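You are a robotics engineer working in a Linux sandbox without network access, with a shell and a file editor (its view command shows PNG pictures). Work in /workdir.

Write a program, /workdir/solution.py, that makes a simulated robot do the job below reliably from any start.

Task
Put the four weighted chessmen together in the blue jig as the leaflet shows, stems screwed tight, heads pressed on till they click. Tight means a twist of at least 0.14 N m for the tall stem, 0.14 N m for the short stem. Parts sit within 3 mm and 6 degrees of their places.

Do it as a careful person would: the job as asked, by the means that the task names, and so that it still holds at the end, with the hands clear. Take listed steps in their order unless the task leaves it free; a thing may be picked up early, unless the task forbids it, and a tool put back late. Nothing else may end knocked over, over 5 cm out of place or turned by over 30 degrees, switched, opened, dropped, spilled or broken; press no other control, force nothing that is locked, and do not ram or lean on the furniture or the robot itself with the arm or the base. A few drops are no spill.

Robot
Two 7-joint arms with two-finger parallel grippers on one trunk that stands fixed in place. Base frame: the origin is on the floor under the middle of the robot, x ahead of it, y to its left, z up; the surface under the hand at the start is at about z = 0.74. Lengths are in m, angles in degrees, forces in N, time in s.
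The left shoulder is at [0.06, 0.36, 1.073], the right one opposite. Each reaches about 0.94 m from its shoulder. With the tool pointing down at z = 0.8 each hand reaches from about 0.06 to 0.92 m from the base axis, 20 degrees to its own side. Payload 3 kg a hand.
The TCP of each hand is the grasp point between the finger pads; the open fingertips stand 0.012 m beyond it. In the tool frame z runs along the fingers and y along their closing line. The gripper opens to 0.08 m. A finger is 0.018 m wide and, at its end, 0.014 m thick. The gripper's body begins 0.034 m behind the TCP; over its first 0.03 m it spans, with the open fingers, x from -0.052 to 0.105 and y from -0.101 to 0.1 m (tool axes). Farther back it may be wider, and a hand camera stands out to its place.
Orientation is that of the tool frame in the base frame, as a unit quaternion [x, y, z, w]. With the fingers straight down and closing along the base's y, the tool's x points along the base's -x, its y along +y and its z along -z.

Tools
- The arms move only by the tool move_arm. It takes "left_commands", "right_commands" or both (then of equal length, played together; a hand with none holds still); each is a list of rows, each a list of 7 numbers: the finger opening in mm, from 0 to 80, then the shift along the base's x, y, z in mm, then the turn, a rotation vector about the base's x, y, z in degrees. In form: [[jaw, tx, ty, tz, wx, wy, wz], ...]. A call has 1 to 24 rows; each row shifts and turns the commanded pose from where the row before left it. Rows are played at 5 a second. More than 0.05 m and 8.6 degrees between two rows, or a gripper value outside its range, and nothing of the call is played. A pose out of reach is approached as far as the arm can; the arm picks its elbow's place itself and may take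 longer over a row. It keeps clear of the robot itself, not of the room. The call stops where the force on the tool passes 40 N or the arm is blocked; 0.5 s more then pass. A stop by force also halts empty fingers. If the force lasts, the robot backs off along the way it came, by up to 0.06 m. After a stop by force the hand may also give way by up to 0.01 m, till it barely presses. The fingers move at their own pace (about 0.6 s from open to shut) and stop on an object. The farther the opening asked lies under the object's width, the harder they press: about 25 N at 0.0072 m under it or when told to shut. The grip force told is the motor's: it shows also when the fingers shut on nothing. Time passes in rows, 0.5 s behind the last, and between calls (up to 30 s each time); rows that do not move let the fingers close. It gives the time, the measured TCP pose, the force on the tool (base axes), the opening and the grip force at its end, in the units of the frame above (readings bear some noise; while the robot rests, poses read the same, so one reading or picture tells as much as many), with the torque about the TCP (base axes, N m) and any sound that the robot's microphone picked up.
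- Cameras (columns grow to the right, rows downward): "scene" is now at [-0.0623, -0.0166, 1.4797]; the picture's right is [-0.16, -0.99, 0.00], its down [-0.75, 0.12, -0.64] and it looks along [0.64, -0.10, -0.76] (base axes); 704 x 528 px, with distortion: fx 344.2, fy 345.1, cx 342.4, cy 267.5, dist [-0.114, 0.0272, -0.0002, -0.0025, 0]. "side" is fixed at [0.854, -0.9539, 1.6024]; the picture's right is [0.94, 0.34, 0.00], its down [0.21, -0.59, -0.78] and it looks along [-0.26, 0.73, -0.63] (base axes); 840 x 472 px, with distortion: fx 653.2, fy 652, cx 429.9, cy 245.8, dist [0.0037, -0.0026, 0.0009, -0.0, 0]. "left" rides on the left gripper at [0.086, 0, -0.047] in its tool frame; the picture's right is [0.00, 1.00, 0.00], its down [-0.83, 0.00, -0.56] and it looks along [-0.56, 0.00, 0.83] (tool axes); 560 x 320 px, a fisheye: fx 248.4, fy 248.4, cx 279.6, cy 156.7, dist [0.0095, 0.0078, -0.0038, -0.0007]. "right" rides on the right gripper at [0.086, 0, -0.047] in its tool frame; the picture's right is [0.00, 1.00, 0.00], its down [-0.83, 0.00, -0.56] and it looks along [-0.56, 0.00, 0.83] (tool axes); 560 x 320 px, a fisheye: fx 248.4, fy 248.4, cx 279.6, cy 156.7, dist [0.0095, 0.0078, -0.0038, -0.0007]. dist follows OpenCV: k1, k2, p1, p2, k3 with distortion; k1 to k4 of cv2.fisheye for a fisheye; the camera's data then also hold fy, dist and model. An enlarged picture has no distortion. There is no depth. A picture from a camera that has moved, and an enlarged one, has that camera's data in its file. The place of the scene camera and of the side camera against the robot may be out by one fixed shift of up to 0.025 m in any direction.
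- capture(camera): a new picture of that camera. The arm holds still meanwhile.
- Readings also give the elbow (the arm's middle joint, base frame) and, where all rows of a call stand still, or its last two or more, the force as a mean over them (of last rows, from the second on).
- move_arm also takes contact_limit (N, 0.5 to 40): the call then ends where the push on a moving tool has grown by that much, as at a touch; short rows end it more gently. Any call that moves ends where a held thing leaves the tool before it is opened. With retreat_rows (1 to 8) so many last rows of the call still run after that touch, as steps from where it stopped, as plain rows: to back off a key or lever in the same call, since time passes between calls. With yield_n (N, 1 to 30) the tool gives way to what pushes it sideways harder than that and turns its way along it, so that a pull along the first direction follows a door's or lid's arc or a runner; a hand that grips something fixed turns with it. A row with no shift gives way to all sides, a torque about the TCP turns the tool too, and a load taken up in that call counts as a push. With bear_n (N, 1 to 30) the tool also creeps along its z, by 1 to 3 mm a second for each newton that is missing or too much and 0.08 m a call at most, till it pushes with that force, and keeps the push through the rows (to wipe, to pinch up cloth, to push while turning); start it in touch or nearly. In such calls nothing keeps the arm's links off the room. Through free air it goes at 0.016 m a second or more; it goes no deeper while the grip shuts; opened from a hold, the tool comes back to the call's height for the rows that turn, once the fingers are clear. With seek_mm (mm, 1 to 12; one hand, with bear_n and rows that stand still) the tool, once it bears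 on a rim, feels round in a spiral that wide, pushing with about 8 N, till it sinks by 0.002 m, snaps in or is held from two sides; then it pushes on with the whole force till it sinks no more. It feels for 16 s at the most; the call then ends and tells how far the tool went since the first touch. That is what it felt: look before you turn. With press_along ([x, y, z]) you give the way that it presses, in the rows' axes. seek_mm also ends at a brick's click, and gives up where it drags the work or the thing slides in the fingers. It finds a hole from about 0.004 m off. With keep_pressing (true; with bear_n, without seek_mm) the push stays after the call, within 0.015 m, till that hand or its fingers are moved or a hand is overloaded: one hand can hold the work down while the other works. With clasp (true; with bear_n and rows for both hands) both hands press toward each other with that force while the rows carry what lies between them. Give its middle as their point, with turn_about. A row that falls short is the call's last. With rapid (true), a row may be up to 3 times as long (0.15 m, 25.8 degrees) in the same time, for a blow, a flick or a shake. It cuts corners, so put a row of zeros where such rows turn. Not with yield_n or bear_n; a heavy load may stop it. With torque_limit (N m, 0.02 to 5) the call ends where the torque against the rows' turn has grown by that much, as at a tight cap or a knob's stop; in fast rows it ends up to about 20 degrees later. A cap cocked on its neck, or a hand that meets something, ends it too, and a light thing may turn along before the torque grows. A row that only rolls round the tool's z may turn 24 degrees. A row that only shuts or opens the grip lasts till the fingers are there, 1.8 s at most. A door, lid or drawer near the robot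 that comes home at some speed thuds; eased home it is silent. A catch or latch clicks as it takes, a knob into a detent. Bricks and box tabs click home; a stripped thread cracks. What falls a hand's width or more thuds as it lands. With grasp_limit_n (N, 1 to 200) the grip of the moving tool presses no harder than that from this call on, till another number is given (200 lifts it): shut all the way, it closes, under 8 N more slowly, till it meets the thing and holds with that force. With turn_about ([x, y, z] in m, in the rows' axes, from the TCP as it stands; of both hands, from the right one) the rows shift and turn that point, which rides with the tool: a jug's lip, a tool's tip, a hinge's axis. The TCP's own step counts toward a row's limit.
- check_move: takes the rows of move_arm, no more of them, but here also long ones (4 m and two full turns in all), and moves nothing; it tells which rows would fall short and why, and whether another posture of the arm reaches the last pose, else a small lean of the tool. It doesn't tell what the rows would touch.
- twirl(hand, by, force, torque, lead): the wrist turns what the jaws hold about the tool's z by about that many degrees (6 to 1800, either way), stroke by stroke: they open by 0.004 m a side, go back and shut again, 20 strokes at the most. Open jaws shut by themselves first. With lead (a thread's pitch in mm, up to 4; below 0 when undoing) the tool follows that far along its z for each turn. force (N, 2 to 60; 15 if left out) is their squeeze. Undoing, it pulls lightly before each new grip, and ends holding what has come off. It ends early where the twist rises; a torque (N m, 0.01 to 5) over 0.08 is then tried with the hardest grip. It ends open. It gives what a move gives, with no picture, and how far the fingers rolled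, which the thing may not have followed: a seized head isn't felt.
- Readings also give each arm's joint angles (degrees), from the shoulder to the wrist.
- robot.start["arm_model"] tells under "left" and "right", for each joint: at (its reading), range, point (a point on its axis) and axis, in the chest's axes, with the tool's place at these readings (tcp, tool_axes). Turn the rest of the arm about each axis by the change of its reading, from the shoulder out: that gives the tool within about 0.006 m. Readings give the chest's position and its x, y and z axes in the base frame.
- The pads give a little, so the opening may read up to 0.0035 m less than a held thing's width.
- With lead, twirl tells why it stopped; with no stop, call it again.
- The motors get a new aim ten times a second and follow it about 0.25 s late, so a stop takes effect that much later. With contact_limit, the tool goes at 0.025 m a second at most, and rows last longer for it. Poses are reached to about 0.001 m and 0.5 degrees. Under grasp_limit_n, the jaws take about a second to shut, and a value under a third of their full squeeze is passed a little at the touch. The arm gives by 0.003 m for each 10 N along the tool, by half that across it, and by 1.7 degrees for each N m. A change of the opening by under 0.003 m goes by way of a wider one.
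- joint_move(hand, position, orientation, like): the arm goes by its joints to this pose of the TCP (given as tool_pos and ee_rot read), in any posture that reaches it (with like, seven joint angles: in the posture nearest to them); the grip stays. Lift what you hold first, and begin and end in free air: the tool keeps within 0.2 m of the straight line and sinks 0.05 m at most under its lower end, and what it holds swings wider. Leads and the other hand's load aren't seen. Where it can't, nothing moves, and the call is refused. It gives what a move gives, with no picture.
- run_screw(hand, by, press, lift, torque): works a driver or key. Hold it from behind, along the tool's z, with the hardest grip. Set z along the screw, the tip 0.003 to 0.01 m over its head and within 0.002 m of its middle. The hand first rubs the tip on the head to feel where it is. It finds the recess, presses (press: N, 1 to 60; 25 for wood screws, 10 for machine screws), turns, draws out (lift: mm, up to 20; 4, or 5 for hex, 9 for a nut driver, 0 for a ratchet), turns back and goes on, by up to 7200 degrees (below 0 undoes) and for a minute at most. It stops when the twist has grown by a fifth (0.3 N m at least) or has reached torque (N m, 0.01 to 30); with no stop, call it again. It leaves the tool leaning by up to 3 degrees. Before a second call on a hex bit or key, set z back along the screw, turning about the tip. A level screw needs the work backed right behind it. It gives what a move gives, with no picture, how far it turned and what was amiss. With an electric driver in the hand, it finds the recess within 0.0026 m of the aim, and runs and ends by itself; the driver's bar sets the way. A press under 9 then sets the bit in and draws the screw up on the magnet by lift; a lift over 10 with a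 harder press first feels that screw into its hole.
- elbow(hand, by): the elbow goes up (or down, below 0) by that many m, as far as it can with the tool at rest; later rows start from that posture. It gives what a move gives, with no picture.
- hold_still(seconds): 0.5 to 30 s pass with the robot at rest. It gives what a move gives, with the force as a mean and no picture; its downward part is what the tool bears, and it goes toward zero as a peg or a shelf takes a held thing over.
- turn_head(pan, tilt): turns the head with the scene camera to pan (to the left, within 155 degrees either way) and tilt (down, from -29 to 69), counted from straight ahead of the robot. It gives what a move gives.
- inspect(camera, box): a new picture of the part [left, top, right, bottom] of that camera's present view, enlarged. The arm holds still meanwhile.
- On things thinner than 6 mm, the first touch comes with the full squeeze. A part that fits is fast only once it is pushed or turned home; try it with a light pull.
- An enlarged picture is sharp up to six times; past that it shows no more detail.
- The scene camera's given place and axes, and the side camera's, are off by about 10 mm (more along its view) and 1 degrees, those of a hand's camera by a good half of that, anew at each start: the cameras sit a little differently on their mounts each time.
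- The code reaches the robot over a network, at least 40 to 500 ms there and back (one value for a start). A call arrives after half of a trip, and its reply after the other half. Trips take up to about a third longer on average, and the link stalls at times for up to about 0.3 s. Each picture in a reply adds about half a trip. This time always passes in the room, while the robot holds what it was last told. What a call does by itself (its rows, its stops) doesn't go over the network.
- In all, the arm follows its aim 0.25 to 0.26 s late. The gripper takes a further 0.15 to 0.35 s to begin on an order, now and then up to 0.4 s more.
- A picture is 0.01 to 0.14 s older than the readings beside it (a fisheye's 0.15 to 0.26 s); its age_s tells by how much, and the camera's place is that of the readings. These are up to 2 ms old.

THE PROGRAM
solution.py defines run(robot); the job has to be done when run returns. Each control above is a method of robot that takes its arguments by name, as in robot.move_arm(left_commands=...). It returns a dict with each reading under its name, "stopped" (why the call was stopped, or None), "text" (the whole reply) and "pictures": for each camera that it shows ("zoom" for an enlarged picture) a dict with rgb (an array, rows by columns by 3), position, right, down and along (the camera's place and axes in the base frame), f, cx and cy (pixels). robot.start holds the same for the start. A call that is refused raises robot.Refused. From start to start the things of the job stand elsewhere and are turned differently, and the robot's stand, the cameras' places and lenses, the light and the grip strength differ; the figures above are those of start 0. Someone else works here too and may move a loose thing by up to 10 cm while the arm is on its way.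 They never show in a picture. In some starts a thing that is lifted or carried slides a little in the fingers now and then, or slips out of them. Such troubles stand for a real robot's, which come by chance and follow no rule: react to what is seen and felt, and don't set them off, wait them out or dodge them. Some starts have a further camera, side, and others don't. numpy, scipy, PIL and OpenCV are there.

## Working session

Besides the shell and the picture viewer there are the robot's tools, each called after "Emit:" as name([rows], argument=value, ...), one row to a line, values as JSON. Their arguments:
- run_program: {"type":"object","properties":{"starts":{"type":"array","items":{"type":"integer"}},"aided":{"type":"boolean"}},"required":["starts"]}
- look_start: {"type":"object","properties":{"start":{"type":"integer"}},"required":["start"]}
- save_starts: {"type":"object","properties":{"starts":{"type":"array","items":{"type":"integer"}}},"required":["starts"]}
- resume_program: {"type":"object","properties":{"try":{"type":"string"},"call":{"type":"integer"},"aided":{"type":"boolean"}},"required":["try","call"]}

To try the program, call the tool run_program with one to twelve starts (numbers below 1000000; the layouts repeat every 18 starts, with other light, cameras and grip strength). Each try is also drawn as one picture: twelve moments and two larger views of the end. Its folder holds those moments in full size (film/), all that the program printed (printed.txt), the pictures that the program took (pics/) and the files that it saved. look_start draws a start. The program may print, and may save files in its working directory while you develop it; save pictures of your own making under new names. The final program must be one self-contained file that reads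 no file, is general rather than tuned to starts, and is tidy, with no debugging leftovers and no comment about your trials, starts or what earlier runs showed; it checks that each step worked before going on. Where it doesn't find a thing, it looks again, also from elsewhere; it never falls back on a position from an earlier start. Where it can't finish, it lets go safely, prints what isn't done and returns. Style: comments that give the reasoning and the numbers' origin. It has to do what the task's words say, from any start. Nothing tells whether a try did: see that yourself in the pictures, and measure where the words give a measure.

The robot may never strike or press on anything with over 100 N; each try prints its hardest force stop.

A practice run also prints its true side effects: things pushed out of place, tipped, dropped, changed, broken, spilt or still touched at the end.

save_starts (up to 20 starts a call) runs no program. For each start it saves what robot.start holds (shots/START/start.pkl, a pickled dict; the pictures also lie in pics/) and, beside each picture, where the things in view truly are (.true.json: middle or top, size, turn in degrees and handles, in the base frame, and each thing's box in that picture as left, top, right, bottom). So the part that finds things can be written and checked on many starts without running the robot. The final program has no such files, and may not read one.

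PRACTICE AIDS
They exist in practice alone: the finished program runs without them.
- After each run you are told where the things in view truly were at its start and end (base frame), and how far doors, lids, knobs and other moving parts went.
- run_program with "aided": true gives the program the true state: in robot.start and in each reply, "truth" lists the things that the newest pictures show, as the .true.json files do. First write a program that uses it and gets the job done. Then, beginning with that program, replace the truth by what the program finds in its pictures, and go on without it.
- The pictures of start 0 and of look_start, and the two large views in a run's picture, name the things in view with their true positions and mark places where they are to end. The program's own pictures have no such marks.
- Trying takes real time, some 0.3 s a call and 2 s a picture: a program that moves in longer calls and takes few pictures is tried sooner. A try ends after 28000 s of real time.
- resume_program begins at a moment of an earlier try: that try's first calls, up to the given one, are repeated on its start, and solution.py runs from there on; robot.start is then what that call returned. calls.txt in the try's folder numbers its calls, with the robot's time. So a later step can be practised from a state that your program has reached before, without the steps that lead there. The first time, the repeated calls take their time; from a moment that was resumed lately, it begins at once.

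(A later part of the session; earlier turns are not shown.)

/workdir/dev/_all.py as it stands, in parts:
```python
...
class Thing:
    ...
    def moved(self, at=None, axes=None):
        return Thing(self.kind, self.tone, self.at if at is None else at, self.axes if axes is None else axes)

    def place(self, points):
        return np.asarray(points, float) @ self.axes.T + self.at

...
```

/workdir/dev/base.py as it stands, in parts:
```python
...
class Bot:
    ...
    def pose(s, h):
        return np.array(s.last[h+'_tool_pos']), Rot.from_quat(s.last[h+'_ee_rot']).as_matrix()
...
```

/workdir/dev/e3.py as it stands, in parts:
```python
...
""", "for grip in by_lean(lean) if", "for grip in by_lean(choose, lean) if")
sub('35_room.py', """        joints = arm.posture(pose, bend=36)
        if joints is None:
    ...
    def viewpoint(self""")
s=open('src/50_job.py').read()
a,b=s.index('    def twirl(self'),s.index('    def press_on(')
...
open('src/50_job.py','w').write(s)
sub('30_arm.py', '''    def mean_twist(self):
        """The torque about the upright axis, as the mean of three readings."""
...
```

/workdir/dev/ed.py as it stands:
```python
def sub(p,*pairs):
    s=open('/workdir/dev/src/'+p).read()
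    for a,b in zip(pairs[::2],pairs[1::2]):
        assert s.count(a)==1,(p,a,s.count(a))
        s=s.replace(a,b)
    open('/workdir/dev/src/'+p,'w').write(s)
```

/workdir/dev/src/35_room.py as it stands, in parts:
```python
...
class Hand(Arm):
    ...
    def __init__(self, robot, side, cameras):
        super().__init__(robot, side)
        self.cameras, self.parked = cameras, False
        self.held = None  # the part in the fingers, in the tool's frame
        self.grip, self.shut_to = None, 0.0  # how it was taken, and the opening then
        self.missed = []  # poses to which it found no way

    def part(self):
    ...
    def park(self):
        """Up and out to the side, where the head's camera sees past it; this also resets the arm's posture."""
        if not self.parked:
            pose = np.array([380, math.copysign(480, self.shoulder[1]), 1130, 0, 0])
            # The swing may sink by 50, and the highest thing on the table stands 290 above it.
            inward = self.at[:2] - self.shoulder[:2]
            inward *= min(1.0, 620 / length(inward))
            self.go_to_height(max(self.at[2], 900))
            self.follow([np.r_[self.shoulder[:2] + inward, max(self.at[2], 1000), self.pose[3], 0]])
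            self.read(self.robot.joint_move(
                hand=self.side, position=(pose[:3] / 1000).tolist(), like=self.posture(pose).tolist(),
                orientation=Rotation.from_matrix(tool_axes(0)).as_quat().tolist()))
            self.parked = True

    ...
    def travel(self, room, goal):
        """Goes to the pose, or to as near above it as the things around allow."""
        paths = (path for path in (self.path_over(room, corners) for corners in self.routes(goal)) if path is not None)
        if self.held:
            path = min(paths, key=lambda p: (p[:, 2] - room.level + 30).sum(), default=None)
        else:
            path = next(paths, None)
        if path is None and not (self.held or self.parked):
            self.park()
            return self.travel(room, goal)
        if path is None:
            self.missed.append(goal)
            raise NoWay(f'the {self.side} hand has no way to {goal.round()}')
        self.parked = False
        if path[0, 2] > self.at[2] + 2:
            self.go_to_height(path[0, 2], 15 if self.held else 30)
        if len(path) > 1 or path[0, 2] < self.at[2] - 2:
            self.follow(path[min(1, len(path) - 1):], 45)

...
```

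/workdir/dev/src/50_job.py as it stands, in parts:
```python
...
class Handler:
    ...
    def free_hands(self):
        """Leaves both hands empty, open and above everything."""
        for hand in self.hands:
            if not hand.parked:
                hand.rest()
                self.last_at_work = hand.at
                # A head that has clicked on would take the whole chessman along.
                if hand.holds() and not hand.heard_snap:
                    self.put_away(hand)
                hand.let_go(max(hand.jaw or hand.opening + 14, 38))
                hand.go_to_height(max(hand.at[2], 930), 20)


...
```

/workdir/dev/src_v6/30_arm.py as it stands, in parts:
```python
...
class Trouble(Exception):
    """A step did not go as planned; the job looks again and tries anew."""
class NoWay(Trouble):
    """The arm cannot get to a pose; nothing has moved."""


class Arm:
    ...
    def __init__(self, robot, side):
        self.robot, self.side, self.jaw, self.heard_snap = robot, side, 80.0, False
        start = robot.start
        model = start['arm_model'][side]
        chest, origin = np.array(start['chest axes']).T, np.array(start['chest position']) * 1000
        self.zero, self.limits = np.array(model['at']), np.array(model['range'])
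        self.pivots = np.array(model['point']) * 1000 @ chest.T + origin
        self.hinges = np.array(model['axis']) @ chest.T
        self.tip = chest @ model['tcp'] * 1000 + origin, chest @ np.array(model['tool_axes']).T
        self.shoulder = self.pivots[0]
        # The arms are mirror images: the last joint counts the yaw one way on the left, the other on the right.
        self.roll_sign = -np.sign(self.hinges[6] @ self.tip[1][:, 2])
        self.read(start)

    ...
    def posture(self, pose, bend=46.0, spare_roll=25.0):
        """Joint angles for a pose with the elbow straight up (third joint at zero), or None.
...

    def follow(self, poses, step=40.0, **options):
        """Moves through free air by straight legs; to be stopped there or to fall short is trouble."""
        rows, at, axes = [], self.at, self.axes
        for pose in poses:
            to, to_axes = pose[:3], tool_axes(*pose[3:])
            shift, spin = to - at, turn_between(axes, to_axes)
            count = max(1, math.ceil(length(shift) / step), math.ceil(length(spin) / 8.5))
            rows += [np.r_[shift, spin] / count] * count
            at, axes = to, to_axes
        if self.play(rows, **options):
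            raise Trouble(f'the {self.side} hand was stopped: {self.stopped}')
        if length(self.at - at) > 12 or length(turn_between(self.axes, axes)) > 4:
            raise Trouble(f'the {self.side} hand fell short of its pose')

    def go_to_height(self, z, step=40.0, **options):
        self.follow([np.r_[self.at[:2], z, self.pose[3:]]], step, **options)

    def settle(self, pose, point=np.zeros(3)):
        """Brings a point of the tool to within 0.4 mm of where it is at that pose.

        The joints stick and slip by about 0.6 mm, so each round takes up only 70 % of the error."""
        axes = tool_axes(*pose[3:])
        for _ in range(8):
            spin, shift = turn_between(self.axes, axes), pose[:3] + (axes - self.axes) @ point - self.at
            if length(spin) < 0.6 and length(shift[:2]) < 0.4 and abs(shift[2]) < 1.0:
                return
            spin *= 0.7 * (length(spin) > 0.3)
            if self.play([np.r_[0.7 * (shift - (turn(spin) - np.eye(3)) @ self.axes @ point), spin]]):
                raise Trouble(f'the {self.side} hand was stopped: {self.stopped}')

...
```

Emit:
run_program(starts=[1000], aided=true)

```text
start 1000: the program ran to its end; ended at 83 s after 126 calls; force stops 0; side effects: none; picture: runs/031_start1000/film.png
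truly, at the start (base frame, m): large foot middle [0.674, 0.4, 0.757], turned -173.0 degrees; large steel weight middle [0.345, 0.344, 0.745], turned 153.0 degrees; large foot middle [0.76, 0.524, 0.757], turned -153.0 degrees; large steel weight middle [0.786, 0.066, 0.745], turned 16.0 degrees; small foot middle [0.464, 0.156, 0.757], turned -41.0 degrees; small steel weight middle [0.561, 0.372, 0.745], turned -124.0 degrees; small foot middle [0.803, 0.339, 0.757], turned 110.0 degrees; small steel weight middle [0.672, 0.203, 0.745], turned -22.0 degrees; tall stem middle [0.686, -0.168, 0.78], turned 121.0 degrees; king head middle [0.601, -0.056, 0.771], turned 8.0 degrees; tall stem middle [0.454, -0.243, 0.78], turned 55.0 degrees; queen head middle [0.691, 0.258, 0.756], turned -92.0 degrees; short stem middle [0.757, -0.264, 0.77], turned 164.0 degrees; bishop head middle [0.736, 0.304, 0.756], turned -109.0 degrees; short stem middle [0.522, -0.144, 0.77], turned -110.0 degrees; rook head middle [0.706, 0.216, 0.754], turned -69.0 degrees
truly, at the end (base frame, m): large foot middle [0.674, 0.4, 0.757], turned -173.0 degrees; large steel weight middle [0.345, 0.344, 0.745], turned 153.0 degrees; large foot middle [0.76, 0.524, 0.757], turned -153.0 degrees; large steel weight middle [0.786, 0.066, 0.745], turned 16.0 degrees; small foot middle [0.464, 0.156, 0.757], turned -41.0 degrees; small steel weight middle [0.561, 0.372, 0.745], turned -124.0 degrees; small foot middle [0.803, 0.339, 0.757], turned 110.0 degrees; small steel weight middle [0.672, 0.203, 0.745], turned -22.0 degrees; tall stem middle [0.686, -0.168, 0.78], turned 121.0 degrees; king head middle [0.601, -0.056, 0.771], turned 8.0 degrees; tall stem middle [0.454, -0.243, 0.78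], turned 55.0 degrees; queen head middle [0.691, 0.258, 0.756], turned -92.0 degrees; short stem middle [0.757, -0.264, 0.77], turned 164.0 degrees; bishop head middle [0.736, 0.304, 0.756], turned -109.0 degrees; short stem middle [0.522, -0.144, 0.77], turned -110.0 degrees; rook head middle [0.706, 0.216, 0.754], turned -69.0 degrees
park (380, 480, 1130) [-19.9 -39.5  -0.4 146.5  -0.3  73.  -20.1]
300 250 656 ['ok', 'ok', 'ok', 'ok', 'ok']
380 250 689 ['ok', 'ok', 'ok', 'ok', 'ok']
300 330 731 ['1020: the other arm', '1020: the other arm', '1020: the other arm', '1020: the other arm', '1020: the other arm']
380 330 761 ['1050: the other arm', '1050: the other arm', '1050: the other arm', '1020: the other arm', '1050: the other arm']
480 300 782 ['ok', 'ok', 'ok', 'ok', 'ok']
300 400 797 ['1020: the other arm', '1020: the other arm', '1020: the other arm', '1020: the other arm', '1020: the other arm']
400 380 814 ['780:m is stretched', '780:m is stretched', '780:m is stretched', '780:m is stretched', '780:m is stretched']
park (380, 480, 1300) [-19.2 -35.8  -1.  118.6  -0.6  97.  -20. ]
300 250 656 ['ok', 'ok', 'ok', 'ok', 'ok']
380 250 689 ['ok', 'ok', 'ok', 'ok', 'ok']
300 330 731 ['ok', 'ok', 'ok', 'ok', 'ok']
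380 330 761 ['ok', 'ok', 'ok', 'ok', 'ok']
480 300 782 ['ok', 'ok', 'ok', 'ok', 'ok']
300 400 797 ['1020:m is stretched', '1020:m is stretched', '1020:m is stretched', '1020:m is stretched', '1020:m is stretched']
400 380 814 ['780:m is stretched', '780:m is stretched', '780:m is stretched', '780:m is stretched', '780:m is stretched']
park (380, 540, 1300) [-20.4 -31.5  -6.1 115.3  -3.1  96.1 -25.9]
300 250 656 ['ok', 'ok', 'ok', 'ok', 'ok']
380 250 689 ['ok', 'ok', 'ok', 'ok', 'ok']
300 330 731 ['ok', 'ok', 'ok', 'ok', 'ok']
380 330 761 ['ok', 'ok', 'ok', 'ok', 'ok']
480 300 782 ['ok', 'ok', 'ok', 'ok', 'ok']
300 400 797 ['1020:m is stretched', '1020:m is stretched', '1020:m is stretched', '1020:m is stretched', '1020:m is stretched']
400 380 814 ['780:m is stretched', '780:m is stretched', '780:m is stretched', '780:m is stretched', '780:m is stretched']
```

```bash
cd /workdir; ls runs/031_start1000/pics runs/031_start1000/film; python3 - <<'E'
import cv2,glob,numpy as np
fs=sorted(glob.glob('/workdir/runs/031_start1000/pics/*scene.png'))[1:3]
top=np.hstack([cv2.imread(f) for f in fs])
sides=[cv2.resize(cv2.imread(f),(469,264)) for f in sorted(glob.glob('/workdir/shots/*/pics/*side.png'))[:9]]
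print(len(sides))
while len(sides)%3: sides.append(sides[0]*0)
rows=[np.hstack(sides[i:i+3]) for i in range(0,len(sides),3)]
cv2.imwrite('/tmp/v.png',np.vstack([top[:,:1407]]+rows))
E
```

```text
runs/031_start1000/film:
00_0s.png
01_12s.png
02_15s.png
03_26s.png
04_32s.png
05_42s.png
06_47s.png
07_58s.png
08_65s.png
09_71s.png
10_76s.png
11_83s.png

runs/031_start1000/pics:
000_left.json
000_left.png
000_right.json
000_right.png
000_scene.json
000_scene.png
000_side.json
000_side.png
012_scene.json
012_scene.png
056_scene.json
056_scene.png
100_scene.json
100_scene.png
9
```

View /tmp/v.png

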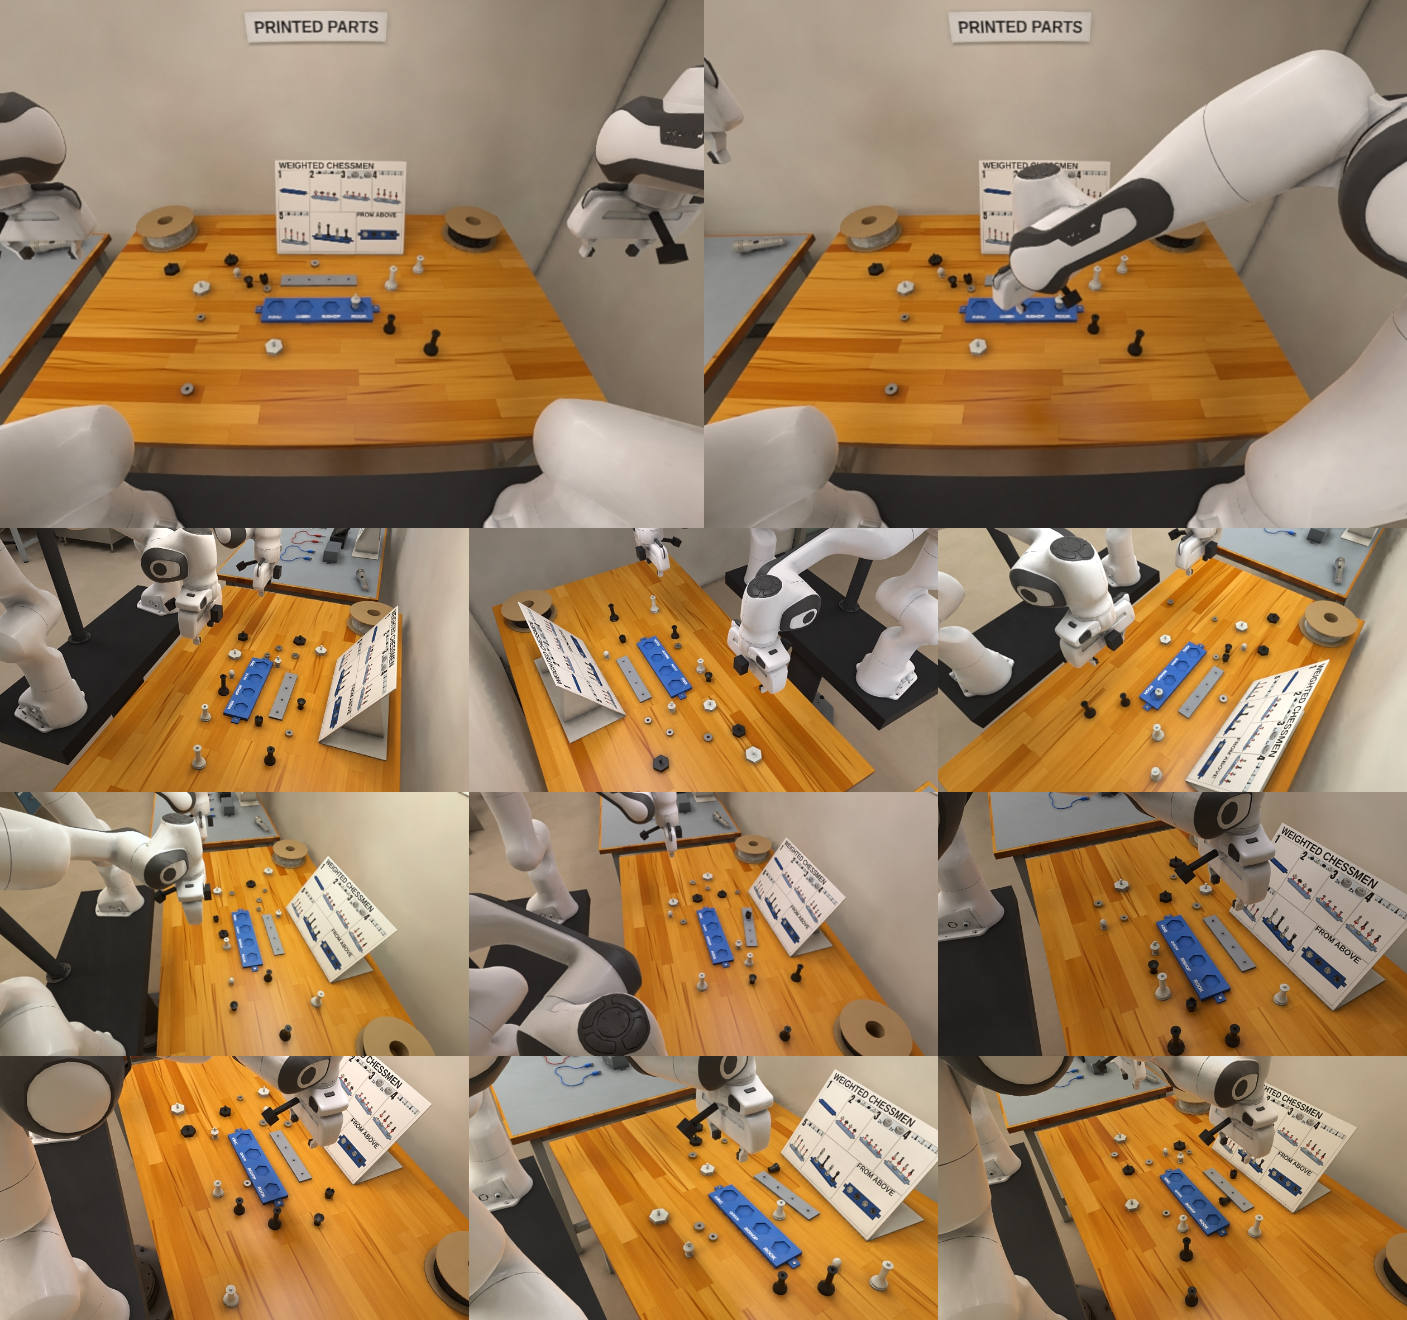

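```bash
cd /workdir/dev; cat > /tmp/e.py <<'E'
from ed import sub
sub('30_arm.py','''    """The arm cannot get to a pose; nothing has moved."""''','''    """The arm cannot get to a pose."""''',
'''        self.robot, self.side, self.jaw, self.heard_snap = robot, side, 80.0, False
''','''        self.robot, self.side, self.jaw, self.heard_snap = robot, side, 80.0, False
        self.missed = []  # poses that it could not get to
''',
'''    def follow(self, poses,''','''    def no_way(self, pose):
        self.missed.append(pose)
        return NoWay(f'the {self.side} hand cannot get to {pose[:3].round()}')

    def follow(self, poses,''',
'''            raise Trouble(f'the {self.side} hand fell short of its pose')
''','''            raise self.no_way(poses[-1])
''',
'''    def settle(self''','''    def rise_to(self, z, step=40.0):
        """Up to that height at least, or as far as the arm can at this place."""
        with contextlib.suppress(NoWay):
            self.go_to_height(max(self.at[2], z), step)

    def settle(self''')
sub('35_room.py','''        self.missed = []  # poses to which it found no way
''','','''            self.missed.append(goal)
            raise NoWay(f'the {self.side} hand has no way to {goal.round()}')
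''','''            raise self.no_way(goal)
''','''        """Up and out to the side, where the head's camera sees past it; this also resets the arm's posture."""
''','''        """Up and out to the side, where the head's camera sees past it and the other arm's wrist passes below it.
        This also resets the arm's posture."""
''','1130, 0, 0])','1300, 0, 0])',
'''            self.go_to_height(max(self.at[2], 900))
''','''            self.rise_to(900)
''')
sub('50_job.py','''                hand.go_to_height(max(hand.at[2], 930), 20)''','''                hand.rise_to(930, 20)''')
E
PYTHONPATH=. python3 /tmp/e.py; (OMP_NUM_THREADS=1 python3 mock.py 10 14 12 > /tmp/m1.txt 2>&1 &) ; sleep 5; OMP_NUM_THREADS=1 timeout 500 python3 mock.py 17 8 1 > /tmp/m2.txt 2>&1; sleep 20; cat /tmp/m1.txt /tmp/m2.txt | cut -c1-200; python3 build.py
```

```text
start 10
  relay white king head left [600.6 -56.1 774.1 219.    0. ] cost 0 -> [ 432.  -48.  804. -135.   -0.] [432.  -48.  741.1] 0
   l15 l0 l0 l0 l151 l0 l457 r30 r0 r0 r0 r0 l0 l0 l0 l0 sim 522 cpu 71
start 14
  relay white tall stem right [ 365.1 -431.   793.7  345.   -22. ] cost 136 -> [ 432.7 -240.2  831.6  -15.   -22. ] [ 432.  -240.   740.8] 0
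   l0 l0 l0 r21 r418 l0 l0 l80 l0 l0 r0 r29 r0 l0 r0 r0 sim 532 cpu 77
start 12
  relay steel small weight left [866.5 288.8 756.8  -0.    8. ] cost 108 -> [767.  264.  795.8  -0.    8. ] [768.  264.  741.7] 0
  relay black tall stem right [ 927.8 -230.3  794.2   15.    40. ] cost 294 -> [ 766.8 -336.3  832.2   15.    39.9] [ 768.  -336.   741.7] 0
  relay black rook head left [858.5 107.  768.5 200.8 -22. ] cost 266 -> [ 526.9   -0.3  798.4 -165.   -22. ] [528.    0.  741.7] 0
    high look white king head 112.0
  relay white king head right [767.1 -42.  766.7 153.9   0. ] cost 96 -> [528.   72.  804.6 150.   -0. ] [528.   72.  741.7] 0
   l9 l0 l0 l0 l0 l0 l0 l0 r11 r26 r0 l24 l0 l0 r0 l0 sim 598 cpu 106
start 17
  relay white bishop head right [794.3 -28.3 761.7  15.    8. ] cost 101 -> [431.7  -0.1 799.6  15.    8. ] [432.    0.  741.7] 0
   l400 r0 l0 l0 l193 l0 l0 l61 r0 r0 r0 r0 r0 r0 l0 l0 sim 532 cpu 77
start 8
  relay black tall stem right [ 414.4 -386.8  794.2   -0.    -8. ] cost 101 -> [ 408.3 -264.   832.1   -0.    -8.1] [ 408.  -264.   741.1] 0
  relay black queen head right [813.6 -78.  767.2   3.1   8. ] cost 99 -> [432.3 -71.9 805.1  15.    8.1] [432.  -72.  741.1] 0
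   r0 l22 l0 l0 r0 r15 l0 r0 r14 r0 l0 r0 r0 r50 r0 r0 sim 555 cpu 93
start 1
  relay black small foot left [602.4 280.6 760.4   0.5   0. ] cost 0 -> [480.  144.  798.4  -0.    0. ] [480.  144.  741.2] 0
  relay black large foot left [865.6 256.5 760.5   6.3   8. ] cost 116 -> [574.8 192.  798.3   0.    8.2] [576.  192.  741.2] 0
  relay steel small weight left [834.5  96.7 757.3 180.  -16. ] cost 160 -> [ 501.9  -96.   796.2 -180.   -16. ] [504.  -96.  741.2] 0
  relay steel small weight left [795.2 173.9 755.2 285.    0. ] cost 29 -> [528.  168.  794.2 -75.    0. ] [528.  168.  741.2] 0
  relay white bishop head right [ 852.3 -249.9  761.2   -0.     8. ] cost 93 -> [ 767.7 -360.   799.2    0.     8. ] [ 768.  -360.   741.2] 0
   r0 r35 l0 l0 r0 r0 r50 l0 r0 r0 r0 r0 r0 r0 r0 l10 sim 623 cpu 86
2105 lines
```

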